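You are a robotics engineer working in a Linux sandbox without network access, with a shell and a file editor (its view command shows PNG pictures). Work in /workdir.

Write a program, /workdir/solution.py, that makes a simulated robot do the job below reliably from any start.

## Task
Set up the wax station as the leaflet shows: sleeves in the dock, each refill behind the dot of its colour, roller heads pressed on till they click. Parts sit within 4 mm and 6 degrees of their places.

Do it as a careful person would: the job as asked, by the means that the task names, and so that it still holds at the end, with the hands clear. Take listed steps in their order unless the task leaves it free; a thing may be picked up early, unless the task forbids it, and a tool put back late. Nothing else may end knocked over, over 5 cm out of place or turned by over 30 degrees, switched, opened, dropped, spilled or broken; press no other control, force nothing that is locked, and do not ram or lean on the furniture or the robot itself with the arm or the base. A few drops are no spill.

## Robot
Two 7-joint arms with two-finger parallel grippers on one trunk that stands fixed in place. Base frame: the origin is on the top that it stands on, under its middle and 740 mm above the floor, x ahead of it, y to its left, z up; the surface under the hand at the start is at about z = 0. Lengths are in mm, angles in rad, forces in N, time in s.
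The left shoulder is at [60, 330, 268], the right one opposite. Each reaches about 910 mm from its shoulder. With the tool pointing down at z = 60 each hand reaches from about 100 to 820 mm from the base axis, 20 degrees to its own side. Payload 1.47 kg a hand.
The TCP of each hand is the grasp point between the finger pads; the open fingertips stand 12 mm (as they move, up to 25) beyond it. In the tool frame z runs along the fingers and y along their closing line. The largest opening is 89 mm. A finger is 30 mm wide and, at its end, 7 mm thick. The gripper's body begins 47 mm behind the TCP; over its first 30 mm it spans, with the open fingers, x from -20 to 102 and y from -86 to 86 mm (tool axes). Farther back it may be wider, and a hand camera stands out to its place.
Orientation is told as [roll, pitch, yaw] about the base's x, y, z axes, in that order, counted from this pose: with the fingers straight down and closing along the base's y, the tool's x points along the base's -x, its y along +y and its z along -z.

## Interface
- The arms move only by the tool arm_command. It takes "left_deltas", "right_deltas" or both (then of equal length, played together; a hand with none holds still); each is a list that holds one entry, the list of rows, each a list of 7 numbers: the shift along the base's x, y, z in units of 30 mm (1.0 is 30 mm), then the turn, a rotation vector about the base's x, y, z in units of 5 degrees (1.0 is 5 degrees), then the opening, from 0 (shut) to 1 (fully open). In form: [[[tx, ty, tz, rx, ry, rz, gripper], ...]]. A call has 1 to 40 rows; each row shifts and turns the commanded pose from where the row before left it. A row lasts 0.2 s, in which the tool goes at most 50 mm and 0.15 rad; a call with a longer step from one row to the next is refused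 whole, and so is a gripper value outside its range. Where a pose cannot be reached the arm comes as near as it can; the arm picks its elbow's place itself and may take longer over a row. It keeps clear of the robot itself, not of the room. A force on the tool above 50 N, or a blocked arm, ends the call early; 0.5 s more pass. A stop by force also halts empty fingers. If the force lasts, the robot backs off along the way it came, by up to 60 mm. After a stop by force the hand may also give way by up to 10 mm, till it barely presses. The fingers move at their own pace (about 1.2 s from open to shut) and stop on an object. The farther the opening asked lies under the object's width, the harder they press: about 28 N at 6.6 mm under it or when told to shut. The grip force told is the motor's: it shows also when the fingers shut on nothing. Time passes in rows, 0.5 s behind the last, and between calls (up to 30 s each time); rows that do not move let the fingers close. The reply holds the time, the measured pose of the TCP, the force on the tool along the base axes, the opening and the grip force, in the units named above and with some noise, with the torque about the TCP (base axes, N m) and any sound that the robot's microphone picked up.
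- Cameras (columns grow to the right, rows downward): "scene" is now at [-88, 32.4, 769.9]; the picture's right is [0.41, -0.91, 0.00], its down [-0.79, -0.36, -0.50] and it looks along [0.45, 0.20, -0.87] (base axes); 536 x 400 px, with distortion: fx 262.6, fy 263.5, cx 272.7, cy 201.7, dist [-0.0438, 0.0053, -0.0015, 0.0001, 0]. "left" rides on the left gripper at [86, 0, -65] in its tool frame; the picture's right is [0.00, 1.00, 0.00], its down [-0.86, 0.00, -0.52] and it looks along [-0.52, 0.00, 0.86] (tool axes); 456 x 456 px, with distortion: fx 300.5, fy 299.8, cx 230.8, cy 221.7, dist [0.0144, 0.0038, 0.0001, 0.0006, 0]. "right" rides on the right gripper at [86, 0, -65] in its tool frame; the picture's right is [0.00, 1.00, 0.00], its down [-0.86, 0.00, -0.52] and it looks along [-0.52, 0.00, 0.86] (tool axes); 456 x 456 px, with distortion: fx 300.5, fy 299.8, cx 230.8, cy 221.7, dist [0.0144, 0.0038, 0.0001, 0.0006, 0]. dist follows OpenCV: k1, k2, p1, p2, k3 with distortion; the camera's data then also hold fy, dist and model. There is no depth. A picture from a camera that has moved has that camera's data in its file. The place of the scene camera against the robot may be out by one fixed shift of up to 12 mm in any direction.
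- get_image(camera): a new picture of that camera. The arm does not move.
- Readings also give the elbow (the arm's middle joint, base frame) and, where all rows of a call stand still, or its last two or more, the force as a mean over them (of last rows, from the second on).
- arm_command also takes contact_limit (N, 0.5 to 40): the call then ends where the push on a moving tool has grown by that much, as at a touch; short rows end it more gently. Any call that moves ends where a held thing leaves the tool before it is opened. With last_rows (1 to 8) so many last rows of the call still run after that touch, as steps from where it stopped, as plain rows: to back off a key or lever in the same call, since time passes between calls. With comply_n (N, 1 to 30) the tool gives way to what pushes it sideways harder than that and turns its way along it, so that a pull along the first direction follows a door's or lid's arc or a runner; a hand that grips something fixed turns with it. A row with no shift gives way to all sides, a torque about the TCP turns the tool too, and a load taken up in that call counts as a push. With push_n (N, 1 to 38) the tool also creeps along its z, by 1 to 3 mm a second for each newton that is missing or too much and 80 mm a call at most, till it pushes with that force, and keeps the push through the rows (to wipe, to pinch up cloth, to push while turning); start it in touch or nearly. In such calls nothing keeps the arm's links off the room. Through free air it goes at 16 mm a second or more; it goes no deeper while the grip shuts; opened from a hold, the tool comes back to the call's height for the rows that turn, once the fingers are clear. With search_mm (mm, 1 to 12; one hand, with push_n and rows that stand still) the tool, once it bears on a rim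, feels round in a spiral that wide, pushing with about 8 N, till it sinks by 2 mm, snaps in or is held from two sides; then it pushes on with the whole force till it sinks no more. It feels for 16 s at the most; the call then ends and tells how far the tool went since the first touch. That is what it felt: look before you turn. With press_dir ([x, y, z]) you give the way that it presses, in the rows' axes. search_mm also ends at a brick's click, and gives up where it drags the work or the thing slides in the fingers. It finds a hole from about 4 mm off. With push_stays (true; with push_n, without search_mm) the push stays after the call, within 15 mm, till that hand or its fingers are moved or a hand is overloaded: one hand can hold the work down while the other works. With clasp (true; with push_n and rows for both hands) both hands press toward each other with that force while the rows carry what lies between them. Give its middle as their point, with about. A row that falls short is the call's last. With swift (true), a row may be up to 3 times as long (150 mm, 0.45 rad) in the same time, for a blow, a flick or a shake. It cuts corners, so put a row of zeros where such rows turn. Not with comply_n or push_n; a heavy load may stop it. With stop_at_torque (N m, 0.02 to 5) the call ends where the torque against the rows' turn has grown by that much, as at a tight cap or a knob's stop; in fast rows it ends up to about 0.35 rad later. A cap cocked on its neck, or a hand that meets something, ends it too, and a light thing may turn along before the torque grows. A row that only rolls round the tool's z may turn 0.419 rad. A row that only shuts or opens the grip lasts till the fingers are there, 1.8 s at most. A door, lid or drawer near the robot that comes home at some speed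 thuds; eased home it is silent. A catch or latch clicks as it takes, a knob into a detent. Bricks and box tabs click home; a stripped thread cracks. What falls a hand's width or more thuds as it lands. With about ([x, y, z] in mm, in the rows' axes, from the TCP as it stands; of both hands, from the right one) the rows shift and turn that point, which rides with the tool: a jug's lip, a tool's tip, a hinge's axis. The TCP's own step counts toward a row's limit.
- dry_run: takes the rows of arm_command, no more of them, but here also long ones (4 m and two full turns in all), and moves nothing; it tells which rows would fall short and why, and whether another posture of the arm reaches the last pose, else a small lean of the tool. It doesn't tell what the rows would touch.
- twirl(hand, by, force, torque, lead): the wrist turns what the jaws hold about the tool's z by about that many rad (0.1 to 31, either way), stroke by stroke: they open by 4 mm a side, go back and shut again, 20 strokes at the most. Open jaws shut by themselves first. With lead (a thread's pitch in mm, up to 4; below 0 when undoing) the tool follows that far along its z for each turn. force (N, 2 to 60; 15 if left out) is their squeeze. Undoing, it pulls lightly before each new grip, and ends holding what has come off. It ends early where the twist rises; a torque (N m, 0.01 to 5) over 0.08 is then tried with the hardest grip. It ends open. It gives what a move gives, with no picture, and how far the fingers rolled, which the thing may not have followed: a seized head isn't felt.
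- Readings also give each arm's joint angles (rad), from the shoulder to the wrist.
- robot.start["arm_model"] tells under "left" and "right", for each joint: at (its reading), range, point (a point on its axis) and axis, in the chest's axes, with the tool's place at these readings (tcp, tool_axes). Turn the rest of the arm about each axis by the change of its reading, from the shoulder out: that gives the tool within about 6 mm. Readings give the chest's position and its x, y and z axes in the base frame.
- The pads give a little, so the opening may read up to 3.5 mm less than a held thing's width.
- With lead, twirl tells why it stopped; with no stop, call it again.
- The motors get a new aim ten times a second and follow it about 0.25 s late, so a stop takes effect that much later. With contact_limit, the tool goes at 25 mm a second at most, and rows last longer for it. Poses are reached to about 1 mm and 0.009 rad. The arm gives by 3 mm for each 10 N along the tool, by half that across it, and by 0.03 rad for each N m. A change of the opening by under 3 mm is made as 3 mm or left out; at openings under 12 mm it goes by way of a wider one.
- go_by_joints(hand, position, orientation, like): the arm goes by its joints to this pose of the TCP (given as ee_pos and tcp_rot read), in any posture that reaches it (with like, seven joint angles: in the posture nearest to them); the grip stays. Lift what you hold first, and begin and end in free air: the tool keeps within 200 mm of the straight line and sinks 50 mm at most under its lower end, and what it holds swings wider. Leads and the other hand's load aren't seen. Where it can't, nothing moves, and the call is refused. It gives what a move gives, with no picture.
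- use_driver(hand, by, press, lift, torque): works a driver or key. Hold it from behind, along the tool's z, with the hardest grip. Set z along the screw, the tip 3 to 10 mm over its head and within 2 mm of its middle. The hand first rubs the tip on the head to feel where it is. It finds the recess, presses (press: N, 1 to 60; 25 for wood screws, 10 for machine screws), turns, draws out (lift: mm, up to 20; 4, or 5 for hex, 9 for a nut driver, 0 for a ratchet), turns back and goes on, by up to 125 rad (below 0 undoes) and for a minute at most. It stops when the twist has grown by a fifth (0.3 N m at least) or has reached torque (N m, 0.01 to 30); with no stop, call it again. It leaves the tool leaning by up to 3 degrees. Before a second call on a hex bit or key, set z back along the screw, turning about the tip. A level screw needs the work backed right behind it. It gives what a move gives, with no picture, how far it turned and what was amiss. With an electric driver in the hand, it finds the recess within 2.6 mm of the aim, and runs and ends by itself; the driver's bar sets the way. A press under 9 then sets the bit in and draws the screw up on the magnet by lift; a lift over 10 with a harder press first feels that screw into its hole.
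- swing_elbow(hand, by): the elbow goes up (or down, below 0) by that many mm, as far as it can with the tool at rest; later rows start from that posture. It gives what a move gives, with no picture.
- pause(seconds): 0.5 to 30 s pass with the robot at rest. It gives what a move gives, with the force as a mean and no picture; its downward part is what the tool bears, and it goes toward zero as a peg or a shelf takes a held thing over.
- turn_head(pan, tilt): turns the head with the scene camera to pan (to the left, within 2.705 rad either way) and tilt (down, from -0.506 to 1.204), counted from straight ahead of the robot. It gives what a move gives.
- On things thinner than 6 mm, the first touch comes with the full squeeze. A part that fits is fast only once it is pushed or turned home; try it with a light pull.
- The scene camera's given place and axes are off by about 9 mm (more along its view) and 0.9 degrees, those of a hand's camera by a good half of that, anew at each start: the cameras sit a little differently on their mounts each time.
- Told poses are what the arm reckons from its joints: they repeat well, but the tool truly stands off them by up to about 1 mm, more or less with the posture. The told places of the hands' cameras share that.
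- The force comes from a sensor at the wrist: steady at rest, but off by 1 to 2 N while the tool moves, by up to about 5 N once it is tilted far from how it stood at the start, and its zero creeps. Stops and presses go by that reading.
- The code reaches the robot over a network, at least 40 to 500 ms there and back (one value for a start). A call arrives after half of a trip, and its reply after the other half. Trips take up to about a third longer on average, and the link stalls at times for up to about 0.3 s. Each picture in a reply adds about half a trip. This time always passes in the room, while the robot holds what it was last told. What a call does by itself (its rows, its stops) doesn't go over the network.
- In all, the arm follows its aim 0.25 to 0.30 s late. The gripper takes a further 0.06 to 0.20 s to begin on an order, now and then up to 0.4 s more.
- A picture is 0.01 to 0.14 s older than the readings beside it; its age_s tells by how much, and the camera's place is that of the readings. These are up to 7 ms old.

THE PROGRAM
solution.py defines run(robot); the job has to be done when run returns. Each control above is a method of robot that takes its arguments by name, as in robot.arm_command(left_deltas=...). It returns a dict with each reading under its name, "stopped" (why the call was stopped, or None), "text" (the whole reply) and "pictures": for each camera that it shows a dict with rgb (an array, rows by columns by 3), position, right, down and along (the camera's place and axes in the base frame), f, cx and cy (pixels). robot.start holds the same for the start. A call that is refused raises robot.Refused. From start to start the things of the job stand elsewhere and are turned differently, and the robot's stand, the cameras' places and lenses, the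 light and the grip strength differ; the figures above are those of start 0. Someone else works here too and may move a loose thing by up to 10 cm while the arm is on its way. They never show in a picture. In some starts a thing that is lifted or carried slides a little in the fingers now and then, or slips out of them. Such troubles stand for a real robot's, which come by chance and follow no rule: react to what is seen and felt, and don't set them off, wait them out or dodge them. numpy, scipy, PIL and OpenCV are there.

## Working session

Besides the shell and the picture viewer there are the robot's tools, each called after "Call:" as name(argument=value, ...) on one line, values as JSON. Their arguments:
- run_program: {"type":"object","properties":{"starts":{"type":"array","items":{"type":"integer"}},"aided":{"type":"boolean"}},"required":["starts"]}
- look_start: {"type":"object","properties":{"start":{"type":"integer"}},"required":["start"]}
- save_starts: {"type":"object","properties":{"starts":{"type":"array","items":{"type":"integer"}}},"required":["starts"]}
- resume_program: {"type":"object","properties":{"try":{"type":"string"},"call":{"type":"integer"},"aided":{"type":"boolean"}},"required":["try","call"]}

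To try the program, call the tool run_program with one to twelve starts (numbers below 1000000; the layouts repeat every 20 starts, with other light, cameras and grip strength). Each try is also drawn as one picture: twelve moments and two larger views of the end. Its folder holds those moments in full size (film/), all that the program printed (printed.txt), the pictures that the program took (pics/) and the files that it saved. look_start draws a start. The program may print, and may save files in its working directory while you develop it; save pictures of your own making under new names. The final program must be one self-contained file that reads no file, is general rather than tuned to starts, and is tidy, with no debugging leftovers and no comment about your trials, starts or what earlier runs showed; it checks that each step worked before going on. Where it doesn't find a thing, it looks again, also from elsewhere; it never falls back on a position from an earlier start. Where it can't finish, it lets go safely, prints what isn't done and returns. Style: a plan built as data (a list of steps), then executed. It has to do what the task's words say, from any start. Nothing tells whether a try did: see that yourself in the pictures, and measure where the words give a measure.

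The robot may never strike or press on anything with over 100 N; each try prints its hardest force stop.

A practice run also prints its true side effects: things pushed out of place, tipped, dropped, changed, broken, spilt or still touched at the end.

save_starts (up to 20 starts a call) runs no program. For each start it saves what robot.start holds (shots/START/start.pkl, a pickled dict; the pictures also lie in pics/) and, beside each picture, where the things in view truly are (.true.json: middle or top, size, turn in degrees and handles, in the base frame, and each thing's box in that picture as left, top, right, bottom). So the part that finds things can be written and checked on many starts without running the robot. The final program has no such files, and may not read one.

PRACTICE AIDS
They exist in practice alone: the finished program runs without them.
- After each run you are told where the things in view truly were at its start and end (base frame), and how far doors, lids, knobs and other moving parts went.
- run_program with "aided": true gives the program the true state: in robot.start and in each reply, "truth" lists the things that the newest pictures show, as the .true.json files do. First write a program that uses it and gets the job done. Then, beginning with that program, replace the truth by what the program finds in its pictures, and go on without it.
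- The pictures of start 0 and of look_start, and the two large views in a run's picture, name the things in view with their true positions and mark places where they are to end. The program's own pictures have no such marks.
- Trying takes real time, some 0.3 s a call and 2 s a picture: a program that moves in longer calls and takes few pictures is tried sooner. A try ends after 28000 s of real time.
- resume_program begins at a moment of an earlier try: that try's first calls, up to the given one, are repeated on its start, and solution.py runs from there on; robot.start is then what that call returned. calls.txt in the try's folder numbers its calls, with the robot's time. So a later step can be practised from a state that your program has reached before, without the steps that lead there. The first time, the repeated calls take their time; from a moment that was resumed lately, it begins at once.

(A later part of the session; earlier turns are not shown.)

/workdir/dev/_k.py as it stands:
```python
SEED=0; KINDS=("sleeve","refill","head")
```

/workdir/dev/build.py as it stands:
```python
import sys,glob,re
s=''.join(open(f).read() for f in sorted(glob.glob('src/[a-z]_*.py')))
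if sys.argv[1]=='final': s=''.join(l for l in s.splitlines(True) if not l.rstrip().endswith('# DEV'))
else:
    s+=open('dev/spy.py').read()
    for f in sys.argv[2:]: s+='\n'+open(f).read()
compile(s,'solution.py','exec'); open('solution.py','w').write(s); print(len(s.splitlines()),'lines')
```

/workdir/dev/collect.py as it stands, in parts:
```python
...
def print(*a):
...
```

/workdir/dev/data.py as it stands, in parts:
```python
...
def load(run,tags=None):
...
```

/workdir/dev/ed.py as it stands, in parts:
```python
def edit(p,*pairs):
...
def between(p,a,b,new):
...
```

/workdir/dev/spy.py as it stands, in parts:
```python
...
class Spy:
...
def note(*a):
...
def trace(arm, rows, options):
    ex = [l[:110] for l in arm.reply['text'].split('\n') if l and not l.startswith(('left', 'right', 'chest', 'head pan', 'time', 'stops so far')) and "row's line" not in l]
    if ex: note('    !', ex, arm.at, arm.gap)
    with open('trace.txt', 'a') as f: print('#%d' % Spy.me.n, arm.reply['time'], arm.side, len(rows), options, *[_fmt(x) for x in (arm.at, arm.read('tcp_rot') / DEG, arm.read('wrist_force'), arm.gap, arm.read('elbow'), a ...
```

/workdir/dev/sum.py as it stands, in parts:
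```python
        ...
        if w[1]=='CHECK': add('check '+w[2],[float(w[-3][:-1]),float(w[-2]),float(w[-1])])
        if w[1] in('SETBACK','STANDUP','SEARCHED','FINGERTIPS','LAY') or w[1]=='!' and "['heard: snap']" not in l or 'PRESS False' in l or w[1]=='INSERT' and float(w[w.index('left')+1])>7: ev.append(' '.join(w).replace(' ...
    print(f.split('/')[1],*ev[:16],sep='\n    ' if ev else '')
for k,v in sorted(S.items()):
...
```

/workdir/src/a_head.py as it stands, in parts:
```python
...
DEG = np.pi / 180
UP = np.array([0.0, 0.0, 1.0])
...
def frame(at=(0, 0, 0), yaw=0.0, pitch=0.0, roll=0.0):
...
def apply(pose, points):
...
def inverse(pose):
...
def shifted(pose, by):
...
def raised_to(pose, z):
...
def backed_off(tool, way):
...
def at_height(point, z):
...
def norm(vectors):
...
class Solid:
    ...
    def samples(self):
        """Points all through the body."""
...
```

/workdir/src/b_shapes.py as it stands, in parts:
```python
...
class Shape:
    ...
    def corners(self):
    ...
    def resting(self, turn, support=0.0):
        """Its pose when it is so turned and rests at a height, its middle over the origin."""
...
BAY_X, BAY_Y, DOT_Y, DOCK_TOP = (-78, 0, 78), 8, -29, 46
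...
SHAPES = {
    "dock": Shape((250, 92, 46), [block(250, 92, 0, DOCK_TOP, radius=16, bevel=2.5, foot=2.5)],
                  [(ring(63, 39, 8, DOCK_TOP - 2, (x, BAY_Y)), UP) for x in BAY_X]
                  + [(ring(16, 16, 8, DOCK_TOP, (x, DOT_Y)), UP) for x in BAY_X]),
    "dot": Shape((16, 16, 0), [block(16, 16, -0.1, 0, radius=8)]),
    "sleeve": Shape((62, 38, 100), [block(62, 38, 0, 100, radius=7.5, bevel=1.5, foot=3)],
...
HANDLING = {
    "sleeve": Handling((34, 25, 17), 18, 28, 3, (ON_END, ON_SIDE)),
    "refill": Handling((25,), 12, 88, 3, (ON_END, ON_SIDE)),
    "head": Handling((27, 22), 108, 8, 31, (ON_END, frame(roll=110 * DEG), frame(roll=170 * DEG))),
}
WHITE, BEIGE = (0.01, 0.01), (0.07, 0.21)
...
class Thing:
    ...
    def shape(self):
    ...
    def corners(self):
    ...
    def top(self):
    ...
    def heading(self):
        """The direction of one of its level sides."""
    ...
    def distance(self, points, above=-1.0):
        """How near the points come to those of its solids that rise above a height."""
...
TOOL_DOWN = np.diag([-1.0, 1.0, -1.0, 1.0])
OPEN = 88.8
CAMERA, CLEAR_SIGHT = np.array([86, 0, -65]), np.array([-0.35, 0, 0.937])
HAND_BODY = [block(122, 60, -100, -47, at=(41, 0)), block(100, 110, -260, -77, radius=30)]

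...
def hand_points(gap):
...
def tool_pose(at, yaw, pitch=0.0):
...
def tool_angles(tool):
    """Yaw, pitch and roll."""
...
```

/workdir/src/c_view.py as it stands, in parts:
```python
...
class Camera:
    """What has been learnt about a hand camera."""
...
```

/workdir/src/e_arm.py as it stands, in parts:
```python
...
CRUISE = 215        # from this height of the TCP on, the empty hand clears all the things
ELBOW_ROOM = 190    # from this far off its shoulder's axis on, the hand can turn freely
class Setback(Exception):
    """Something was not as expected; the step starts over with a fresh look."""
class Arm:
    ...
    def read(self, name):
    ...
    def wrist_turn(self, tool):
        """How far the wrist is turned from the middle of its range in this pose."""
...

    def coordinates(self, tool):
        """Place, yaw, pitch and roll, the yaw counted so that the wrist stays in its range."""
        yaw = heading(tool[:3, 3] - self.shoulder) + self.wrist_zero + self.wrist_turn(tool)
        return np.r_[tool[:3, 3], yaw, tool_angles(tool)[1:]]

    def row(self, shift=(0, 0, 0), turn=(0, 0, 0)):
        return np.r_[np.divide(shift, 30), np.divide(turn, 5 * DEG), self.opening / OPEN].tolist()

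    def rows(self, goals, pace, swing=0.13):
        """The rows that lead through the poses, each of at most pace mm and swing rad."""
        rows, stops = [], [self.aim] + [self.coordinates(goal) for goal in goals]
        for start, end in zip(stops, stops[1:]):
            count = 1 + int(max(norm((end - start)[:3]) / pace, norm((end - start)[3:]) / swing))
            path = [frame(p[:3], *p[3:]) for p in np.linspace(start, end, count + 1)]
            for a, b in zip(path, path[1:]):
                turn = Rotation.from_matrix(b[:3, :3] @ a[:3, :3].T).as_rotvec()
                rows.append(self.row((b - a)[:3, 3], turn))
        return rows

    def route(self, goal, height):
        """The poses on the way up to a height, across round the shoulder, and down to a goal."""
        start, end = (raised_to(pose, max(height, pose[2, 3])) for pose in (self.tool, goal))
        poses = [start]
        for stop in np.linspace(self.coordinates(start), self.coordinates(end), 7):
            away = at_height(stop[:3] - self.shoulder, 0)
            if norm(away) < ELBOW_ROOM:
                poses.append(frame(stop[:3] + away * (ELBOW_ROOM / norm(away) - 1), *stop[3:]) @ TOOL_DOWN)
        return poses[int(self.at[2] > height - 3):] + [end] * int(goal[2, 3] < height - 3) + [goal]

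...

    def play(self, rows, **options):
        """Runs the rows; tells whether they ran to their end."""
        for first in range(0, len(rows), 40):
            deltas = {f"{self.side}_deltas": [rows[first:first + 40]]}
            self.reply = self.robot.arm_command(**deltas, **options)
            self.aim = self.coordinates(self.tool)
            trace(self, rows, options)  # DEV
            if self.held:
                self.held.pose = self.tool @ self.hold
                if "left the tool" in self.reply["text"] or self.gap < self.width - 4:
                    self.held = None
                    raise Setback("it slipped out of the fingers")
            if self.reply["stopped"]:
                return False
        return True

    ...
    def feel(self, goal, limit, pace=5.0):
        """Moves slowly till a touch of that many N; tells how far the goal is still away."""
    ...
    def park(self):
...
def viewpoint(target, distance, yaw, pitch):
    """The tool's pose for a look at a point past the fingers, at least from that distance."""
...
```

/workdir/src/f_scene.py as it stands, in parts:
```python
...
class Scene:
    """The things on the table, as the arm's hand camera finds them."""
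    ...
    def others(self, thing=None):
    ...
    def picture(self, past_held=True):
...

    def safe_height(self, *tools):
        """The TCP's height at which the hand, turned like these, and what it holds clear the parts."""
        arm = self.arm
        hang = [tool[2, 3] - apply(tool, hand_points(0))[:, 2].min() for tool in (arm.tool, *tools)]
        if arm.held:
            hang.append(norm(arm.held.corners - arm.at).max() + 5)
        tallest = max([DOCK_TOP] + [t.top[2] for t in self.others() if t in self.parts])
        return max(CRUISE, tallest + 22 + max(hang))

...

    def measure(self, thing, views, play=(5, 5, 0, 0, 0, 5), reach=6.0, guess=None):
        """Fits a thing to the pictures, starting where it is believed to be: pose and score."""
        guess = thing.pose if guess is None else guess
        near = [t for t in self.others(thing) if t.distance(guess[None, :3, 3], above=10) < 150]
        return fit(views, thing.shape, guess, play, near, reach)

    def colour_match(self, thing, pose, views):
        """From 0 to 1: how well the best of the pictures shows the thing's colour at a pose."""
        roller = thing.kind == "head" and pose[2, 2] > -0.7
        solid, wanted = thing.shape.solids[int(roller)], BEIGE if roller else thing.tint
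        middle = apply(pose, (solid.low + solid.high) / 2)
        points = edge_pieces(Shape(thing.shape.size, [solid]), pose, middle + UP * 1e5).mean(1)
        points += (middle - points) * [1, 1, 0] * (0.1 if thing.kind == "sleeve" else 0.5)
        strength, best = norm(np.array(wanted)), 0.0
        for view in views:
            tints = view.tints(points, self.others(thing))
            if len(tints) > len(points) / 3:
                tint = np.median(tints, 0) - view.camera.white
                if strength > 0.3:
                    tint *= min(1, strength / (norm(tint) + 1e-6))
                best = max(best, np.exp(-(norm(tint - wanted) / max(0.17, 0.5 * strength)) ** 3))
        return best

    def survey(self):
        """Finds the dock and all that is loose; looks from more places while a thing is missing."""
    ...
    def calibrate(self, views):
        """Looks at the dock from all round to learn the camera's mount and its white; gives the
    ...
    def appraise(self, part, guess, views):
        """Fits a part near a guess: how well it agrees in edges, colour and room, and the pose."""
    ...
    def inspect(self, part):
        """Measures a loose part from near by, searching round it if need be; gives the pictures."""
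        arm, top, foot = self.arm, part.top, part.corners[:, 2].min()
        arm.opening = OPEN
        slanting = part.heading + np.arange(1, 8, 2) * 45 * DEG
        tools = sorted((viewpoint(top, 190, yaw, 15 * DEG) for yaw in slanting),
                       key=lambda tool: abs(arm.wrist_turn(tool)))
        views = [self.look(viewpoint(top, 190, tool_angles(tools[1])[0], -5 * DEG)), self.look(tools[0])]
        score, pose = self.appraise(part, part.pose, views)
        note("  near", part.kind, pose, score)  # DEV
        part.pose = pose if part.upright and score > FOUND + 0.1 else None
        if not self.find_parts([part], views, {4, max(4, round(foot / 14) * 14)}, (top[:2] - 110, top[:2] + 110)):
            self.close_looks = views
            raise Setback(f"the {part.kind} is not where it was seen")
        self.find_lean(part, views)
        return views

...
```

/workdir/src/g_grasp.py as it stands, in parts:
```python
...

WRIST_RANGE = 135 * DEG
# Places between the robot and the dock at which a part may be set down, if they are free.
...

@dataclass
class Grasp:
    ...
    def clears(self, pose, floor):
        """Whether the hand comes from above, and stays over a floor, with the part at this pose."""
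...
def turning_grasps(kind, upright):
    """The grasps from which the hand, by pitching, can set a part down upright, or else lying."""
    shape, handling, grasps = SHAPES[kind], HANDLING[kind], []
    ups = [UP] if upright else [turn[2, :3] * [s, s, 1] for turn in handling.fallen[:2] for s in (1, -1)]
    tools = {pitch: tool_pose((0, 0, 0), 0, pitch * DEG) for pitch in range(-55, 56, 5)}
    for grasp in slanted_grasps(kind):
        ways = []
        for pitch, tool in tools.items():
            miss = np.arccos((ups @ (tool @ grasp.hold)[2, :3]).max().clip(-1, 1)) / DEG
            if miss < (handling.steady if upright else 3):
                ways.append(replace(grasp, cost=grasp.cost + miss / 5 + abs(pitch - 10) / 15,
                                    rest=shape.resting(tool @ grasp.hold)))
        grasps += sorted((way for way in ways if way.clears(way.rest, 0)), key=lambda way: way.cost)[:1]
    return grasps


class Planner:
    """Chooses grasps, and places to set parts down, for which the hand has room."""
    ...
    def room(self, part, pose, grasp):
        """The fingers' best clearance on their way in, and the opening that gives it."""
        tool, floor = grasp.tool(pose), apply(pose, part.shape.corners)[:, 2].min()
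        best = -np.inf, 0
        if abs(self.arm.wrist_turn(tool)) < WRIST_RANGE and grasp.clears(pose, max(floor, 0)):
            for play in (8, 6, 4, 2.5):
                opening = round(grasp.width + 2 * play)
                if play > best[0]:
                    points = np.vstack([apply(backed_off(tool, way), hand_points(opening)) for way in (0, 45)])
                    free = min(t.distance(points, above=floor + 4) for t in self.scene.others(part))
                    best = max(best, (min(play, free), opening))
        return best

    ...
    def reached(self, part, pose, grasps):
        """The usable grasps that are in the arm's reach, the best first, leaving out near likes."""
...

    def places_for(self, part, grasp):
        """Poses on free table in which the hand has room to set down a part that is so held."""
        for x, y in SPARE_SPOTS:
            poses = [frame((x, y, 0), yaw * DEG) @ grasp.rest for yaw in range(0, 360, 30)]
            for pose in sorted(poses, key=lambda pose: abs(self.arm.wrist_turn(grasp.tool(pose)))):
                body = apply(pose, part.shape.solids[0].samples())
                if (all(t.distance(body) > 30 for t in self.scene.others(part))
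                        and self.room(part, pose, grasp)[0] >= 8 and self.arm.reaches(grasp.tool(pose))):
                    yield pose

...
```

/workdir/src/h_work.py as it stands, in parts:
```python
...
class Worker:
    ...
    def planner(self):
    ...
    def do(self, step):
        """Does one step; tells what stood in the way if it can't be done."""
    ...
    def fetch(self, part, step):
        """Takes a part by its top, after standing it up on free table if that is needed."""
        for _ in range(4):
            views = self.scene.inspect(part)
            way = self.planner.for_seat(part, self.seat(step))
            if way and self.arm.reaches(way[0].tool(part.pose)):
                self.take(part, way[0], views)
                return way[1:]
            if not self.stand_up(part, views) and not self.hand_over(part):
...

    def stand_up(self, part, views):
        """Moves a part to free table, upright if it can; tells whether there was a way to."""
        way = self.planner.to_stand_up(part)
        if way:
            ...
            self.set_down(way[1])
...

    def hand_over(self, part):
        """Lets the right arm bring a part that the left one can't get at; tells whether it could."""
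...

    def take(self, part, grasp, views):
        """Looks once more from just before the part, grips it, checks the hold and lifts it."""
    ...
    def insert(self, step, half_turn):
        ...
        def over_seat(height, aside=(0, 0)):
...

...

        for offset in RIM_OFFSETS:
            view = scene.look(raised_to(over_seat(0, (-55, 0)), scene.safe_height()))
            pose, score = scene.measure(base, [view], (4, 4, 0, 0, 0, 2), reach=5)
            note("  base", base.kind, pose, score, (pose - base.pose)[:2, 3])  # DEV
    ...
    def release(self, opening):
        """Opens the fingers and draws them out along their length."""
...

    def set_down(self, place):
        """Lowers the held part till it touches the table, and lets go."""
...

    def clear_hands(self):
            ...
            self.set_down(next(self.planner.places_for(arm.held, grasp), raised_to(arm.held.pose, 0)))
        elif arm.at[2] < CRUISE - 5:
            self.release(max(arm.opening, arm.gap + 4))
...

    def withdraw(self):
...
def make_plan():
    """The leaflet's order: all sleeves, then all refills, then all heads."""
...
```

```bash
cd /workdir && sed -i "s/'stops so far'))/'stops so far', 'hardest press'))/; s/l\[:110\]/l[:170]/" dev/spy.py; t(){ awk -F'[# ]' -v a=$2 -v b=$3 '$2>=a && $2<=b' runs/022_start$1/trace.txt | sed 's/\.\([0-9]\)0 /.\1 /g'; echo; }; t 17 88 95; t 3 84 92; t 2 247 253; t 2 299 310;  t 8 203 208; grep -v "hardest press of base, trunk or arm so far: 5. N'\] \[" runs/022_start17/log.txt | grep -E "STANDUP|SETBACK|!" | head -12 | cut -c1-260;  grep -E "STANDUP|SETBACK|leant" runs/022_start3/log.txt | cut -c1-220
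```

```text
#88 81.1 left 1 {} [239.1 564.9 90.90] [-0.11 -35.01 -123.59] [0.0 -0.1 0.50] 38.0 [144.1 387.0 548.00] [-0.26 0.19 -0.69 2.29 0.13 1.31 -0.07]
#90 83.8 left 10 {} [239.1 565.2 215.10] [-0.17 -34.89 -123.59] [0.0 -0.3 -1.30] 38.0 [73.9 368.0 562.90] [-0.24 -0.06 -0.69 2.14 -0.0 1.66 0.07]
#91 91.7 left 36 {} [144.0 154.0 69.60] [-0.11 55.18 59.76] [-0.2 -0.4 -0.70] 38.0 [-70.0 595.9 299.10] [0.95 -1.39 -1.99 3.13 -1.0 1.13 -1.49]
#92 95.0 left 15 {'contact_limit': 4} [144.3 154.0 45.90] [-0.92 54.43 58.73] [0.3 -0.6 -0.60] 38.0 [-49.0 605.0 303.80] [1.04 -1.35 -2.11 3.1 -1.12 1.05 -1.51]
#93 96.2 left 1 {} [143.8 153.5 46.70] [-0.57 54.6 58.79] [-0.2 -0.5 0.50] 54.4 [-48.0 605.0 304.00] [1.04 -1.36 -2.11 3.09 -1.11 1.05 -1.51]
#94 97.8 left 5 {} [165.7 188.7 75.10] [-0.57 54.72 59.13] [-0.3 -0.5 0.40] 54.4 [-85.0 588.0 298.00] [0.89 -1.42 -1.85 3.05 -0.86 1.25 -1.57]
#95 101.4 left 15 {} [280.8 -15.7 238.60] [-0.11 -5.1 57.07] [0.1 -0.3 0.00] 88.8 [127.0 361.8 556.10] [2.09 -0.31 -0.95 2.18 -0.35 1.22 -0.84]

#84 147.5 left 1 {} [350.6 -101.7 95.80] [-0.29 -59.99 5.50] [-0.8 -0.1 0.80] 49.2 [312.1 226.1 388.80] [0.2 1.11 1.36 2.19 -2.0 1.93 -0.75]
#86 151.2 left 9 {} [351.2 -101.9 215.20] [-0.4 -59.99 5.50] [-0.6 0.1 -0.60] 49.2 [297.0 258.9 433.00] [0.08 0.98 1.63 2.16 -1.85 1.99 -0.93]
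#87 157.0 left 20 {} [161.8 -2.9 68.30] [-0.06 28.59 -0.52] [0.1 0.2 -0.80] 48.8 [344.0 415.8 253.90] [-0.47 1.62 1.6 2.39 -1.11 1.46 -1.25]
#90 164.8 left 28 {} [114.3 22.7 57.00] [-0.29 28.59 119.63] [0.1 -0.1 -0.40] 48.8 [123.0 365.0 556.90] [-1.08 0.33 2.3 2.93 -1.83 0.32 1.89]
#91 168.1 left 15 {'contact_limit': 4} [114.1 22.5 41.30] [-0.29 28.59 119.63] [0.1 -0.1 -0.30] 48.8 [112.0 332.9 561.10] [-0.98 0.21 2.22 2.89 -2.01 0.28 2.12]
#92 169.8 left 1 {} [114.1 22.5 41.20] [-0.29 28.71 119.63] [0.2 -0.1 0.50] 65.2 [112.0 332.9 561.10] [-0.97 0.21 2.22 2.89 -2.01 0.28 2.12]

#248 416.1 left 12 {} [99.1 56.5 69.10] [-0.8 35.58 178.82] [0.4 0.8 0.20] 64.9 [-76.0 375.0 529.10] [0.68 -0.53 1.26 2.87 -0.16 0.64 1.97]
#250 417.4 left 3 {} [100.0 56.8 67.40] [-0.69 35.64 178.82] [0.3 0.7 0.20] 64.9 [-75.9 373.1 529.10] [0.67 -0.52 1.27 2.87 -0.16 0.63 1.97]
#251 418.3 left 2 {} [100.1 56.8 67.50] [-0.69 35.64 178.82] [0.4 0.8 0.30] 64.9 [-75.9 373.1 529.10] [0.67 -0.52 1.27 2.87 -0.16 0.63 1.97]
#252 419.2 left 2 {} [100.0 56.8 67.50] [-0.69 35.64 178.82] [0.3 0.6 0.20] 64.9 [-75.9 373.1 529.10] [0.67 -0.52 1.27 2.87 -0.16 0.63 1.97]
#253 420.2 left 1 {} [100.0 56.8 67.40] [-0.69 35.64 178.82] [0.3 0.7 0.10] 68.9 [-75.9 373.1 529.10] [0.66 -0.52 1.27 2.87 -0.16 0.63 1.97]

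#300 507.5 left 12 {} [99.2 57.6 68.90] [0.4 35.7 179.28] [0.3 1.1 0.40] 64.9 [-165.0 416.0 443.10] [0.58 -0.93 1.55 2.86 0.57 0.72 1.45]
#302 509.0 left 3 {} [105.9 56.5 60.30] [0.11 35.81 179.51] [0.2 1.0 0.50] 64.9 [-164.8 400.1 448.90] [0.53 -0.9 1.59 2.86 0.56 0.66 1.47]
#303 510.1 left 2 {} [105.9 56.6 60.30] [0.11 35.87 179.51] [0.2 1.0 0.30] 64.9 [-164.9 401.1 449.00] [0.53 -0.9 1.59 2.86 0.56 0.66 1.47]
#304 512.6 left 8 {'contact_limit': 6} [127.9 56.9 28.30] [0.0 35.98 179.51] [-0.2 1.2 -0.20] 64.9 [-141.1 337.0 487.00] [0.29 -0.7 1.72 2.9 0.29 0.41 1.67]
#305 514.6 left 1 {} [127.4 56.6 28.70] [0.0 35.87 179.45] [0.1 0.8 0.10] 49.1 [-141.1 337.0 487.00] [0.3 -0.7 1.71 2.9 0.29 0.41 1.67]
#307 518.3 left 14 {} [128.2 56.8 214.60] [0.0 35.81 179.39] [0.3 1.0 -0.90] 49.1 [-137.2 463.9 446.00] [0.77 -1.03 0.92 2.75 0.15 1.07 1.34]
#308 524.0 left 25 {} [189.6 -16.3 113.80] [-0.11 -55.0 90.18] [0.5 0.2 -0.80] 49.1 [148.1 136.0 475.90] [1.06 0.63 0.34 1.67 -0.31 1.84 -0.04]
#309 527.6 left 15 {'contact_limit': 4} [189.9 -16.7 89.90] [0.0 -55.0 90.13] [0.4 0.5 1.10] 49.1 [152.0 127.8 467.00] [1.06 0.67 0.34 1.68 -0.32 1.8 -0.04]
#310 528.8 left 1 {} [189.9 -16.7 89.90] [0.0 -55.0 90.13] [0.3 0.3 0.60] 65.1 [151.9 127.9 466.10] [1.06 0.67 0.34 1.68 -0.32 1.8 -0.04]

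#203 356.9 left 8 {'contact_limit': 6} [123.1 -122.1 84.30] [0.11 9.63 59.47] [-0.2 -0.3 0.00] 53.9 [115.9 250.9 549.20] [0.53 0.19 0.86 2.4 -0.06 0.49 -0.68]
#204 358.5 left 1 {} [123.3 -121.9 83.90] [-0.11 9.34 59.87] [-0.3 -0.3 0.20] 38.1 [115.9 250.9 549.20] [0.54 0.19 0.85 2.4 -0.07 0.5 -0.66]
#206 360.7 left 10 {} [122.8 -121.9 145.20] [-0.11 9.34 59.87] [0.2 0.2 -1.40] 38.1 [64.1 281.0 561.80] [0.47 -0.02 0.93 2.35 0.18 0.69 -0.83]
#207 361.7 left 17 {} [122.6 -121.9 144.90] [-0.11 9.34 59.87] [0.2 -0.1 -1.50] 38.1 [65.1 281.0 562.00] [0.47 -0.02 0.93 2.35 0.18 0.69 -0.83]

#92     ! ['the left forearm leant on something, up to 56 N', 'hardest press of base, trunk or arm so far: 54 N', 'stopped in row 14 (left hand): the arm was blocked (forearm on something outside); the commanded pose is now t'] [144.30 154.00 45.90] 38.00
#201   STANDUP left sleeve <152.2 166.6 32.0 y-13.9 t90>(err 0.8 -0.4 0.9 y-72.9) [59.64 -35.05 -0.21] <130.0 50.0 0.0 y-120.0 t0>(err 4.0 -74.0 19.0 y1.0) [60.00 55.00 -0.00]
#203 SETBACK sleeve in bay 3 the sleeve is no longer where it was
#226   STANDUP left sleeve <101.2 80.0 31.3 y-58.3 t90>(err 0.6 -0.9 0.2 y62.7) [59.32 45.07 -0.18] <130.0 50.0 0.0 y90.0 t0>(err 4.0 -74.0 19.0 y31.0) [90.00 -45.00 0.00]
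#234 SETBACK sleeve in bay 3 the hand did not get there
#259 SETBACK sleeve in bay 3 the hand did not get there
#284 SETBACK sleeve in bay 3 the hand did not get there
#309 SETBACK sleeve in bay 3 the hand did not get there
#334 SETBACK sleeve in bay 3 the hand did not get there
#359 SETBACK sleeve in bay 3 the hand did not get there
#384 SETBACK sleeve in bay 3 the hand did not get there
#409 SETBACK refill in bay 1 the hand did not get there
#87     ! ['the left forearm leant on something, up to 52 N', 'hardest press of base, trunk or arm so far: 50 N', 'stopped in row 20 (left hand): the arm was blocked (forearm on something outside); the commanded pose is 
#87 LAY SETBACK the arm was stopped on its way
#178   STANDUP left sleeve <169.9 153.1 20.0 y-90.2 t91>(err -0.1 0.2 0.1 y-0.2) [179.89 36.06 0.07] <204.5 249.3 0.0 y180.0 t0>(err -124.5 -4.7 -18.0 y79.0) [90.00 -55.00 -0.00]
#185 SETBACK sleeve in bay 3 it slipped out of the fingers
#206   STANDUP left sleeve <165.7 151.1 20.6 y-91.9 t91>(err -0.3 -0.3 0.7 y0.1) [178.08 35.99 -0.12] <204.5 249.3 0.0 y180.0 t0>(err -124.5 -4.7 -18.0 y79.0) [90.00 -55.00 -0.00]
#214     ! ['the left upper arm leant on something, up to 23 N', 'hardest press of base, trunk or arm so far: 50 N'] [202.10 235.90 99.90] 61.90
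#229   STANDUP left sleeve <205.0 248.4 0.6 y-179.9 t0>(err -0.0 -0.4 0.6 y0.1) [90.12 -9.72 0.00] <204.5 249.3 0.0 y-150.0 t0>(err -0.5 0.3 0.0 y30.0) [120.00 -10.00 0.00]
#281   STANDUP left refill <157.2 -52.9 11.1 y-150.4 t90>(err 0.5 -0.5 -1.1 y-0.4) [119.58 0.22 1.01] <100.2 -52.4 11.5 y150.0 t90>(err 1.2 -0.2 -0.5 y-60.0) [60.00 0.00 0.00]
#299   STANDUP left refill <99.8 -53.1 15.2 y149.5 t92>(err 0.1 0.9 1.4 y0.5) [60.21 36.85 1.15] <129.2 -2.2 0.0 y-150.0 t0>(err 0.2 1.8 46.0 y61.0) [120.00 -55.00 0.00]
#323 SETBACK refill in bay 1 it slipped out of the fingers
#344   STANDUP left refill <174.0 59.4 23.6 y100.2 t90>(err 0.5 0.0 -1.5 y45.2) [54.75 9.95 0.05] <129.2 55.8 24.5 y-10.2 t90>(err -10.8 -14.2 -0.5 y-65.2) [90.00 10.00 0.00]
#363   STANDUP left refill <129.3 56.2 24.2 y-9.4 t90>(err 0.3 0.2 -0.8 y80.6) [90.15 -34.98 -0.18] <129.2 -2.2 0.0 y-120.0 t0>(err 0.2 -0.2 33.0 y-30.0) [60.00 55.00 -0.00]
```

View /workdir/runs/022_start17/film.png

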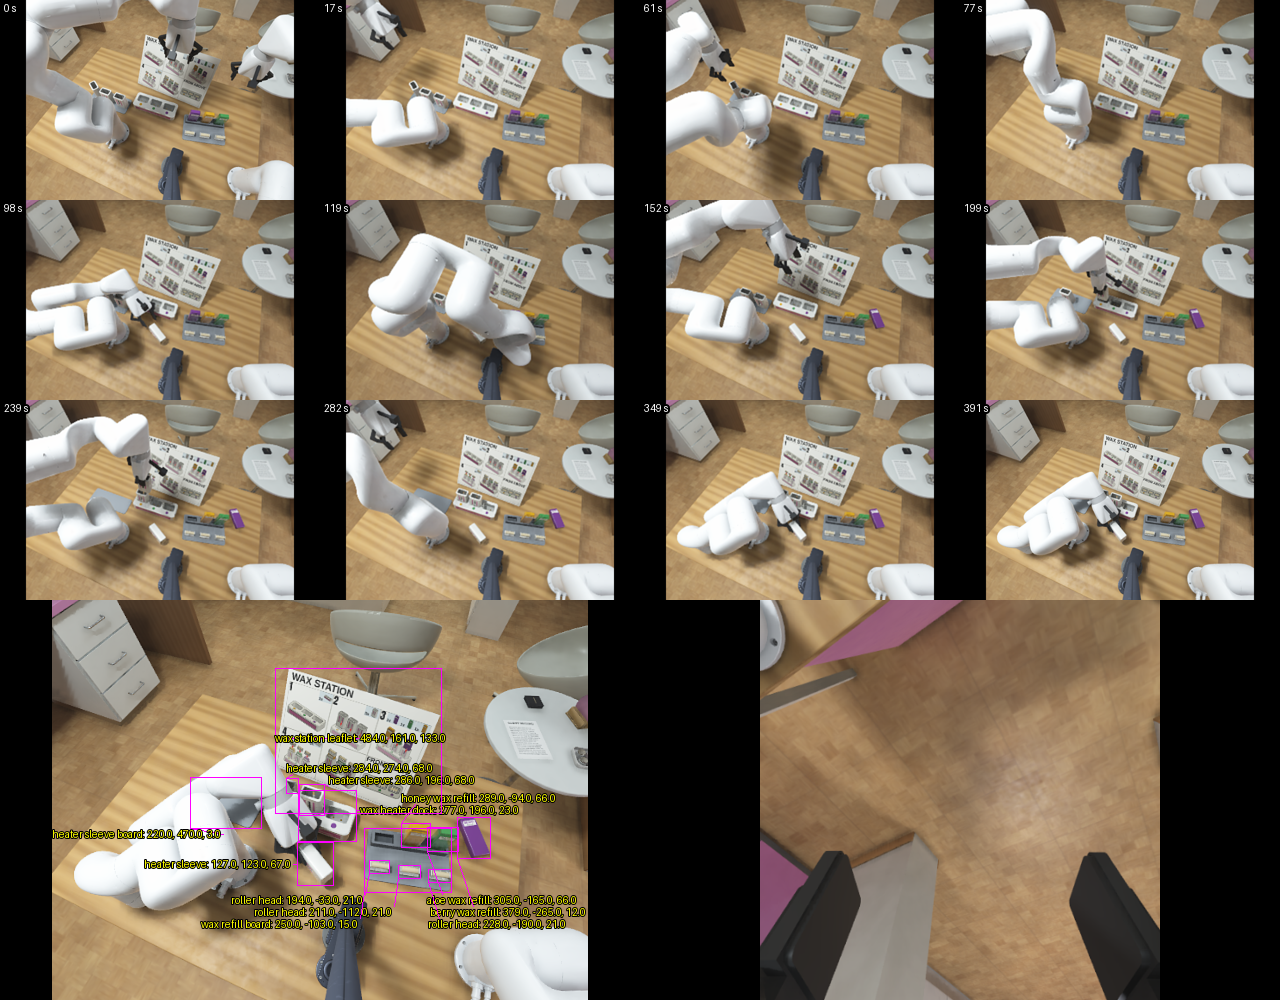

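```bash
cd /workdir && grep -h gripped runs/022_*/log.txt | awk '$6<0.47 || $5>1.5 || $5<-1.5'; l(){ awk -F'[# ]' -v a=$2 -v b=$3 '$2>=a && $2<=b' runs/022_start$1/log.txt | grep -v "! \['hardest press of base, trunk or arm so far: 5. N'\]" | cut -c1-230; echo; }; t(){ awk -F'[# ]' -v a=$2 -v b=$3 '$2>=a && $2<=b' runs/022_start$1/trace.txt | sed 's/\.\([0-9]\)0 /.\1 /g'; echo; }; l 3 179 185; l 3 314 323; t 3 319 323; l 10 73 79; l 6 368 376; l 17 201 204;  l 17 227 234; t 17 232 235; sed -n '/^#8[45] /p' runs/022_start2/log.txt | cut -c1-200
```

```text
#78   gripped refill 48.90 4.46 0.36
#85   gripped refill 49.20 1.14 0.43
#287   gripped refill 49.20 -3.04 0.47
#47   gripped sleeve 62.40 -3.32 0.52
#184   gripped sleeve 62.00 -1.59 0.72
#419   gripped head 51.20 0.17 0.46
#321   gripped refill 22.80 -0.27 0.45
#83   gripped refill 48.80 -1.10 0.41
#180   hover sleeve <169.5 153.6 19.9 y-90.0 t91>(err -0.5 0.6 -0.0 y0.0) 0.75
#180   grasp sleeve <169.7 153.5 19.5 y-90.0 t91>(err -0.3 0.5 -0.3 y-0.0) 62 78 8.90 [54.06 0.00 53.76]
#184   gripped sleeve 61.90 0.55 0.70
#185     ! ['hardest press of base, trunk or arm so far: 50 N', 'stopped in row 6 (left hand): the held thing left the tool; the commanded pose is now the measured one'] [94.40 154.00 109.00] 17.20
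#185 SETBACK sleeve in bay 3 it slipped out of the fingers

#314   near refill <129.8 -1.5 1.4 y-150.3 t0>(err 0.7 0.4 1.4 y-0.3) 0.72
#314   lean refill <129.2 -1.7 1.3 y-150.4 t0>(err 0.5 0.3 1.3 y-0.4) 0.23 0.03
#317   hover refill <130.0 -1.6 -0.0 y-150.3 t0>(err 0.9 0.3 -0.0 y-0.3) 0.80
#317   grasp refill <129.7 -1.7 0.6 y-150.1 t0>(err 0.6 0.3 0.6 y-0.1) 23 39 0.60 [0.00 -0.00 115.44]
#321   gripped refill 23.20 -0.08 0.66
#323     ! ['heard: thud', 'hardest press of base, trunk or arm so far: 50 N', 'stopped in row 8 (left hand): the held thing left the tool; the commanded pose is now the measured one'] [228.80 160.30 268.70] 0.00
#323 SETBACK refill in bay 1 it slipped out of the fingers

#319 671.4 left 8 {'contact_limit': 6} [129.8 -1.9 116.00] [0.23 -0.23 30.08] [0.5 0.6 0.00] 39.1 [159.1 370.9 546.10] [2.33 -0.44 -0.98 2.64 -0.5 0.83 -0.87]
#320 673.3 left 1 {} [129.8 -2.2 116.40] [0.11 -0.23 30.19] [0.3 0.5 0.20] 23.2 [158.9 372.0 545.80] [2.33 -0.44 -0.98 2.64 -0.5 0.83 -0.87]
#322 676.7 left 8 {} [129.7 -1.7 214.90] [0.23 -0.11 30.19] [0.5 0.5 -1.40] 23.2 [177.0 415.0 528.00] [2.26 -0.62 -0.78 2.47 -0.46 1.19 -0.85]
#323 679.1 left 13 {} [228.8 160.3 268.70] [0.0 0.29 66.81] [0.7 0.8 -0.30] 0.0 [131.1 567.0 434.10] [1.74 -1.12 -0.6 2.56 -0.53 1.61 -0.55]

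#74   hover refill <361.2 -90.1 8.6 y-89.7 t0>(err 1.2 -0.1 0.6 y0.3) 0.66
#74   grasp refill <359.4 -90.1 7.9 y-89.9 t0>(err -0.6 -0.1 -0.1 y0.1) 49 61 11.05 [66.30 0.00 60.55]
#78   gripped refill 48.90 4.46 0.36
#79 LAY SETBACK the fingers did not get the refill right

#370   CHECK head <412.2 214.3 136.9 y-94.2 t0>(err 0.2 0.3 -1.1 y-0.2) [-0.85 0.53 -1.15] 0.60 0.98
#370 STEP head in bay 2
#374   near head <279.9 -220.0 6.1 y-89.9 t0>(err -0.1 -0.0 0.1 y0.1) 0.00
#374 SETBACK head in bay 2 the head is not where it was seen

#201   STANDUP left sleeve <152.2 166.6 32.0 y-13.9 t90>(err 0.8 -0.4 0.9 y-72.9) [59.64 -35.05 -0.21] <130.0 50.0 0.0 y-120.0 t0>(err 4.0 -74.0 19.0 y1.0) [60.00 55.00 -0.00]
#203   hover sleeve <153.0 170.5 28.2 y-13.1 t90>(err 2.2 3.1 -2.9 y-72.1) 0.23
#203 SETBACK sleeve in bay 3 the sleeve is no longer where it was

#228   hover sleeve <101.8 80.3 31.6 y-58.4 t90>(err 1.2 -0.7 0.5 y62.6) 0.86
#228   grasp sleeve <101.4 80.1 30.8 y89.4 t90>(err 0.9 -0.8 0.2 y30.4) 38 54 6.35 [46.67 0.00 70.25]
#232   gripped sleeve 38.00 0.15 0.93
#234 SETBACK sleeve in bay 3 the hand did not get there

#233 316.7 left 13 {} [143.9 150.5 84.40] [0.29 44.58 59.59] [0.0 -0.4 -0.60] 38.0 [-84.0 540.9 115.00] [0.79 -2.03 -2.08 3.15 -1.32 1.73 -1.06]
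#234 317.5 left 23 {} [143.8 150.5 84.20] [0.4 44.58 59.59] [0.2 -0.6 -0.60] 38.0 [-85.1 540.9 116.00] [0.79 -2.03 -2.08 3.15 -1.32 1.73 -1.06]

#84   near head <279.5 -140.3 5.5 y89.9 t0>(err -0.5 -0.3 -0.5 y-0.1) 0.68
#84   lean head <280.0 -140.6 5.4 y89.9 t2>(err -0.4 -0.4 -0.6 y-0.1) 1.59 0.03
#84 LAY none head
```

```bash
cd /workdir && python3 - <<'E'
exec(open('dev/ed.py').read())
between('e_arm.py','    def coordinates(self, tool):','    def row(self','''    def at_ease(self, tool):
        """Whether the arm can hold the hand like this without folding up or dropping its elbow."""
        wrist = apply(tool, WRIST)
        away = at_height(wrist - self.shoulder, 0)
        sideways = abs(np.cross(away, tool[:3, 2])[2]) / norm(away)
        may_lean = norm(away) > 260 and wrist[0] > 130 and sideways < 0.42
        return abs(self.wrist_turn(tool)) < 135 * DEG and (may_lean or norm(tool[:2, 2]) < 0.3)

    def coordinates(self, tool):
        """Place, yaw, pitch and roll, the yaw counted so that the wrist stays in its range."""
        yaw = heading(tool[:3, 3] - self.shoulder) + self.wrist_zero + self.wrist_turn(tool)
        return np.r_[tool[:3, 3], yaw, tool_angles(tool)[1:]]

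''')
between('e_arm.py','    def route(self, goal, height):','    def play(self','''    def across(self, goal, height):
        """Poses at a height or over it that lead round the shoulder to above a goal."""
        ends = [self.coordinates(raised_to(pose, max(height, pose[2, 3]))) for pose in (self.tool, goal)]
        for stop in np.linspace(*ends, 3 + int(norm((ends[1] - ends[0]) / [150, 150, 150, 0.7, 0.7, 0.7]))):
            away = at_height(stop[:3] - self.shoulder, 0)
            yield frame(stop[:3] + away * max(ELBOW_ROOM / norm(away) - 1, 0), *stop[3:]) @ TOOL_DOWN

    def route(self, goal, height):
        """The poses on the way up, across and down to a goal."""
        start, end = (raised_to(pose, max(height, pose[2, 3])) for pose in (self.tool, goal))
        return [start, *self.across(goal, height), end, goal]

    def reaches(self, tool):
        """Whether the arm could come to this pose along the fingers, and rise again, with some to spare."""
        nearer = shifted(tool, (-10, 0, 0))
        poses = self.route(backed_off(tool, 48), 260) + [tool, nearer, raised_to(nearer, 280)]
        rows = self.rows(poses, 300, 0.7)[:40]
        return "fall short" not in self.robot.dry_run(**{f"{self.side}_deltas": [rows]})["text"]

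''')
edit('e_arm.py','''            count = 1 + int(max(norm((end - start)[:3]) / pace, norm((end - start)[3:]) / swing))
''','''            count = int(0.9999 + max(norm((end - start)[:3]) / pace, norm((end - start)[3:]) / swing))
''')
edit('b_shapes.py','''OPEN = 88.8
''','''OPEN = 88.8
WRIST = np.array([0, 0, -250])
''')
between('f_scene.py','    def safe_height(self','    def measure(self','''    def safe_height(self, goal):
        """The TCP's height at which the hand and what it holds clear the things on the way to a goal."""
        arm = self.arm
        body = hand_points(round(arm.gap))
        hang = [tool[2, 3] - apply(tool, hand_points(0))[:, 2].min() for tool in (arm.tool, goal)]
        if arm.held:
            body = np.vstack([body, apply(arm.hold, arm.held.shape.corners)])
            hang.append(norm(arm.held.corners - arm.at).max() + 5)
        tallest = max([DOCK_TOP] + [t.top[2] for t in self.others() if t in self.parts])
        height = max(CRUISE, tallest + 22 + max(hang))
        while any(self.crowds(apply(tool, body)) for tool in arm.across(goal, height)):
            height += 10
        return height

    def crowds(self, points):
        """Whether the points come close to anything tall."""
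        return any(t.distance(points, above=150) < 20 for t in self.others())

    def arrives(self, goal):
        """Takes the hand there over all the things, feeling its way down while a part is lost;
        tells whether it got there."""
        arm, height = self.arm, self.safe_height(goal)
        if goal[2, 3] > height - 10 or all(part.pose is not None for part in self.parts):
            arm.travel(goal, height)
        else:
            arm.travel(raised_to(goal, height), height)
            arm.feel(goal, 6)
        return norm(arm.at - goal[:3, 3]) < 5

    def travel(self, goal):
        if not self.arrives(goal):
            raise Setback("the hand did not get there")

    def look(self, tool):
        """A picture from this pose over the things, or from as near it as the hand gets."""
        while self.crowds(apply(tool, hand_points(OPEN))):
            tool = shifted(tool, UP * 10)
        self.arm.travel(tool, self.safe_height(tool))
        return self.picture()

''')
edit('f_scene.py','roller = thing.kind == "head" and pose[2, 2] > -0.7','roller = thing.kind == "head" and pose[2, 2] > -0.7 and abs(pose[2, 0]) < 0.7',
'''        score, pose = self.appraise(part, part.pose, views)
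        note("  near"''','''        if part.pose[2, 2] < 0.5:    # which end is its top shows only from the ends
            views += [self.look(viewpoint(top, 210, heading(end * part.pose[:, 2]), -15 * DEG)) for end in (1, -1)]
        score, pose = self.appraise(part, part.pose, views)
        note("  near"''')
between('g_grasp.py','WRIST_RANGE = ','@dataclass','''# Places at which a part may be set down, if they are free; the best lie just before the robot.
SPARE_SPOTS = sorted(itertools.product(range(130, 401, 30), range(-250, 251, 50)),
                     key=lambda spot: norm(np.subtract(spot, (200, 0))))


''')
edit('g_grasp.py','''        if abs(self.arm.wrist_turn(tool)) < WRIST_RANGE and grasp.clears(pose, max(floor, 0)):
''','''        if (self.arm.at_ease(tool) and grasp.clears(pose, max(floor, 0))
                and all(t.distance(apply(tool, [WRIST])) > 90 for t in self.scene.others(part))):
''',"miss / 5 + abs(pitch - 10) / 15","miss / 5 + max(pitch, -2 * pitch) / 20")
between('g_grasp.py','    def places_for(self',None,'''    def free_places(self, part, grasp):
        """Poses on free table in which the hand has room to set down a part that is so held."""
        for x, y in SPARE_SPOTS:
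            poses = [frame((x, y, 0), yaw * DEG) @ grasp.rest for yaw in range(0, 360, 20)]
            for pose in sorted(poses, key=lambda pose: abs(self.arm.wrist_turn(grasp.tool(pose)))):
                body = apply(pose, part.shape.solids[0].samples())
                if (all(t.distance(body) > 25 for t in self.scene.others(part))
                        and self.room(part, pose, grasp)[0] >= 8):
                    yield pose

    def places_for(self, part, grasp):
        """The free places in reach from which the part can be taken on, to its seat or to stand it up."""
        upright = grasp.rest[2, 2] > 0.5
        for pose in itertools.islice(self.free_places(part, grasp), 80):
            above = tool_pose(apply(pose, UP * part.shape.size[2]), self.arm.mirror * 90 * DEG)
            if (self.arm.reaches(above) if upright
                    else any(self.reached(part, pose, turning_grasps(part.kind, True)))):
                if self.arm.reaches(grasp.tool(pose)):
                    yield pose

    def to_stand_up(self, part):
        """A grasp with which to stand a part on free table, or else to lay it where that can be done."""
        for upright in (True, False):
            for grasp in itertools.islice(self.reached(part, part.pose, turning_grasps(part.kind, upright)), 4):
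                if next(self.places_for(part, grasp), None) is not None:
                    return grasp
        return None
''')
between('h_work.py','        way = self.planner.to_stand_up(part)','    def hand_over','''        grasp = self.planner.to_stand_up(part)
        if grasp:
            note("  STANDUP", self.arm.side, part.kind, part.pose, grasp.width, tool_angles(grasp.tool(part.pose)) / DEG)  # DEV
            self.take(part, grasp, views)
            self.set_down(grasp.rest)
        return bool(grasp)

''')
between('h_work.py','    def set_down(self, place):','        elif arm.at[2] < CRUISE','''    def set_down(self, rest):
        """Lowers the held part onto free table, so turned (or else where it is), and lets go."""
        arm = self.arm
        grasp = Grasp(arm.hold, round(arm.width), rest=rest)
        for place in itertools.islice(self.planner.places_for(arm.held, grasp), 3):
            if self.scene.arrives(shifted(grasp.tool(place), UP * 25)):
                break
        arm.feel(shifted(arm.tool, -UP * (arm.held.corners[:, 2].min() + 5)), 4, pace=2)
        note("  SETDOWN", arm.held.pose, tool_angles(arm.tool) / DEG, arm.read("elbow"))  # DEV
        self.release(arm.width + 16)

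    def clear_hands(self):
        """Sets down what is still held, and takes both hands away from the things."""
        arm = self.arm
        if arm.held:
            self.set_down(arm.held.shape.resting(arm.held.pose))
''')
edit('h_work.py','''            view = scene.look(raised_to(over_seat(0, (-55, 0)), scene.safe_height()))
''','''            beside = over_seat(0, (-55, 0))
            view = scene.look(raised_to(beside, scene.safe_height(beside)))
''','''        for _ in range(4):
            views = self.scene.inspect(part)''','''        for _ in range(6):
            views = self.scene.inspect(part)''')
E
cat > dev/t9.py <<'E'
exec(open('dev/lib.py').read()); exec(open('dev/spy.py').read())
class R: start=pickle.load(open('shots/0/start.pkl','rb'))
arm=Arm(R(),sys.argv[1]); N=[0]
def reaches(t): N[0]+=1; return True
arm.reaches=reaches
S=Scene(arm)
L={'0':((366,193,-73),(320,-90,-90),(320,470,-90),(572,220,-93)),'17':((277,196,-89),(250,-103,-78),(220,470,-90),(479,155,-94))}[sys.argv[2]]
for t,p in zip([S.dock]+S.furniture,L): t.pose=frame((*p[:2],0),p[2]*DEG)
at=eval(sys.argv[3])
P=Planner(S)
for kind in HANDLING:
    for i,turn in enumerate((frame(),*HANDLING[kind].fallen)):
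        for yaw in (0,100,200,290)[:4 if i else 1]:
            p=Thing(kind,WHITE,frame((*at,0),yaw*DEG)@SHAPES[kind].resting(turn)); S.parts=[p]+[Thing('refill',WHITE,S.furniture[0].pose@frame((x,40,8))) for x in (-72,0,72)]+[Thing('head',WHITE,S.furniture[0].pose@frame((x,-40,6))) for x in (-80,0,80)]; t0=time.time(); N[0]=0; s=''
            for k in range(4):
                g=P.to_stand_up(p)
                if not g: s+=' NONE'; break
                pl=next(P.places_for(p,g)); s+=' | w%d %s>%s @%s t%.0f'%(g.width,(tool_angles(g.tool(p.pose))/DEG)[:2].round().astype(int),(tool_angles(g.tool(pl))/DEG)[:2].round().astype(int),apply(pl,UP*p.shape.size[2]/2)[:2].round().astype(int),np.arccos(pl[2,2].clip(-1,1))/DEG); p.pose=pl
                if pl[2,2]>.5: break
            print(kind,i,yaw,s,N[0],'%.1fs'%(time.time()-t0))
E
python3 dev/t9.py left 17 "(150,120)"
```

```text
sleeve 0 0  | w38 [0 0]>[40  0] @[160  50] t0 5 0.4s
sleeve 1 0  | w38 [ 0 45]>[100 -45] @[130  50] t0 5 0.7s
sleeve 1 100  | w38 [100   0]>[0 0] @[130 100] t90 | w38 [ 0 35]>[100 -55] @[160 150] t0 10 4.6s
sleeve 1 200  | w38 [20  0]>[100   0] @[130 100] t90 | w38 [100 -35]>[-20  55] @[130 100] t0 10 5.0s
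sleeve 1 290  | w38 [110   0]>[100   0] @[130 100] t90 | w38 [100 -35]>[-20  55] @[130 100] t0 10 5.7s
sleeve 2 0  | w62 [90  0]>[80  0] @[160 100] t90 | w62 [ 80 -35]>[-20  55] @[130 100] t0 10 2.7s
sleeve 2 100  | w62 [10 35]>[100 -55] @[160 150] t0 5 2.8s
sleeve 2 200  | w62 [110   0]>[0 0] @[130 100] t90 | w62 [ 0 35]>[100 -55] @[160 150] t0 10 4.2s
sleeve 2 290  | w62 [20  0]>[80  0] @[160 100] t90 | w62 [ 80 -35]>[-20  55] @[130 100] t0 10 2.2s
refill 0 0  | w23 [0 0]>[160   0] @[190  50] t0 5 0.4s
refill 1 0  | w23 [ 0 40]>[100 -50] @[130  50] t0 5 1.1s
refill 1 100  | w23 [100   0]>[0 0] @[130 100] t90 | w23 [ 0 35]>[100 -55] @[ 130 -100] t0 10 5.5s
refill 1 200  | w23 [20  0]>[80  0] @[160 100] t90 | w23 [ 80 -35]>[-20  55] @[130 100] t0 10 7.0s
refill 1 290  | w23 [110   0]>[80  0] @[160 100] t90 | w23 [ 80 -35]>[-20  55] @[130 100] t0 10 8.1s
refill 2 0  | w49 [90  0]>[160   0] @[130 100] t90 | w49 [-20  35]>[100 -55] @[130  50] t0 10 5.4s
refill 2 100  | w49 [10 35]>[100 -55] @[130  50] t0 5 1.3s
refill 2 200  | w49 [110   0]>[0 0] @[130 100] t90 | w49 [ 0 35]>[100 -55] @[130  50] t0 10 3.0s
refill 2 290  | w49 [20  0]>[160   0] @[130 100] t90 | w49 [-20  35]>[100 -55] @[130  50] t0 10 5.2s
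head 0 0  | w25 [0 0]>[180   0] @[190  50] t0 5 1.0s
head 1 0  | w25 [ 0 40]>[100 -25] @[130  50] t25 5 1.0s
head 1 100  | w25 [100  15]>[100 -45] @[ 130 -100] t30 5 1.8s
head 1 200  | w25 [ 20 -15]>[80 50] @[ 130 -200] t25 5 1.6s
head 1 290  | w25 [110 -20]>[ 0 40] @[160 100] t30 5 0.9s
head 2 0  | w51 [ 90 -25]>[-20  55] @[ 400 -150] t30 5 1.8s
head 2 100  | w51 [10  0]>[0 0] @[190 100] t110 | w51 [ 0 40]>[100 -40] @[ 130 -150] t30 10 13.5s
head 2 200  | w51 [110   0]>[0 0] @[190 100] t110 | w51 [ 0 40]>[100 -40] @[ 130 -150] t30 10 13.2s
head 2 290  | w51 [20  0]>[100   0] @[160  50] t110 | w51 [100 -25]>[-20  55] @[ 400 -200] t30 10 4.2s
head 3 0  | w51 [ 90 -30]>[ 0 30] @[ 400 -250] t110 | w51 [  0 -25]>[-20  55] @[ 400 -150] t30 12 17.5s
head 3 100  | w51 [10 30]>[ 80 -30] @[ 160 -250] t110 | w51 [80 40]>[100 -40] @[ 130 -150] t30 10 12.9s
head 3 200  NONE 1 3.3s
head 3 290  | w25 [103 -34]>[-40  55] @[ 130 -150] t90 | w25 [-40 -15]>[80 50] @[ 130 -200] t25 12 7.5s
```

```bash
cd /workdir && cat > dev/lay.py <<'E'
# practice fixture: gently lays some parts on the table, then runs the normal plan
def put(worker, g, place):
    arm = worker.arm; part = arm.held
    worker.scene.travel(shifted(place @ inverse(arm.hold), UP * 25))
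    arm.feel(shifted(arm.tool, -UP * 30), 4, pace=2); worker.release(arm.width + 16)

def lay(worker, rng, kind, which, area):
    global SPARE_SPOTS
    S = worker.scene; keep = SPARE_SPOTS
    parts = [p for p in S.parts if p.kind == kind and p.pose is not None and p.upright]
    part = parts[rng.integers(len(parts))]; P = worker.planner
    up = HANDLING[kind].fallen[which][2, :3]
    G = [g for g in turning_grasps(kind, False) if np.allclose(np.abs(g.rest[2, :3]), np.abs(up), atol=0.06)]
    note("LAY begin", kind, which)
    worker.stand_up(part, S.inspect(part))
    for stage in (0, 1):
        views = S.inspect(part)
        try:
            if stage: SPARE_SPOTS = [s for s in rng.uniform(*area, (80, 2)) if min(norm(s - (60, 330)), norm(s - (60, -330))) > 160]
            for g in itertools.islice(P.reached(part, part.pose, G), 4):
                places = list(itertools.islice((p for p in P.free_places(part, g) if worker.arm.reaches(g.tool(p))), 1 + 8 * stage))
                if places: break
            else: return note("LAY none", kind)
        finally: SPARE_SPOTS = keep
        place = places[rng.integers(len(places))]
        worker.take(part, g, views); put(worker, g, place)
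    note("LAY done", kind, place)

def run(robot):
    robot = Spy(robot); worker = Worker(robot); robot.worker = worker
    rng = np.random.default_rng(int(abs(robot.start["left_ee_pos"][0]) * 100) + SEED)
    worker.clear_hands(); worker.scene.survey()
    for kind in KINDS:
        try:
            if kind == "far":
                worker.left.park(); worker.scene.arm = worker.right; worker.scene.calibrate([])
                lay(worker, rng, ("head", "head", "refill")[rng.integers(3)], 1, ((300, -400), (450, -350)))
                worker.clear_hands(); worker.right.camera = Camera()
            else: lay(worker, rng, kind, int(rng.random() < 0.7), ((120, -300), (420, 300)))
        except worker.troubles as t:
            note("LAY SETBACK", t); worker.clear_hands(); worker.scene.survey()
    for step in make_plan():
        reason = worker.do(step)
        if reason: print(f"Not done: {step}, because {reason}.")
    worker.withdraw()
E
python3 - <<'E'
s=open('dev/sum.py').read()
s=s.replace("ev.append(' '.join(w)","ev.append(re.sub(r'\\(err.*?\\)','',' '.join(w))").replace("'FINGERTIPS','LAY')","'FINGERTIPS','LAY','SETDOWN')").replace("ev[:16]","ev[:30]")
s=s.replace("    print(f.split('/')[1],","    if any('LAY' in x for x in ev):\n        k=max(i for i,x in enumerate(ev) if 'LAY' in x); ev=[x for i,x in enumerate(ev) if i>k or not re.search('STANDUP|SETDOWN|begin',x)]\n    ev=[re.sub(r'(\\d)\\.\\d+',r'\\1',x) for x in ev if 'left the tool' not in x]\n    print(f.split('/')[1],")
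open('dev/sum.py','w').write(s)
E
python3 dev/build.py dev dev/_k.py dev/lay.py
```

```text
1433 lines
```

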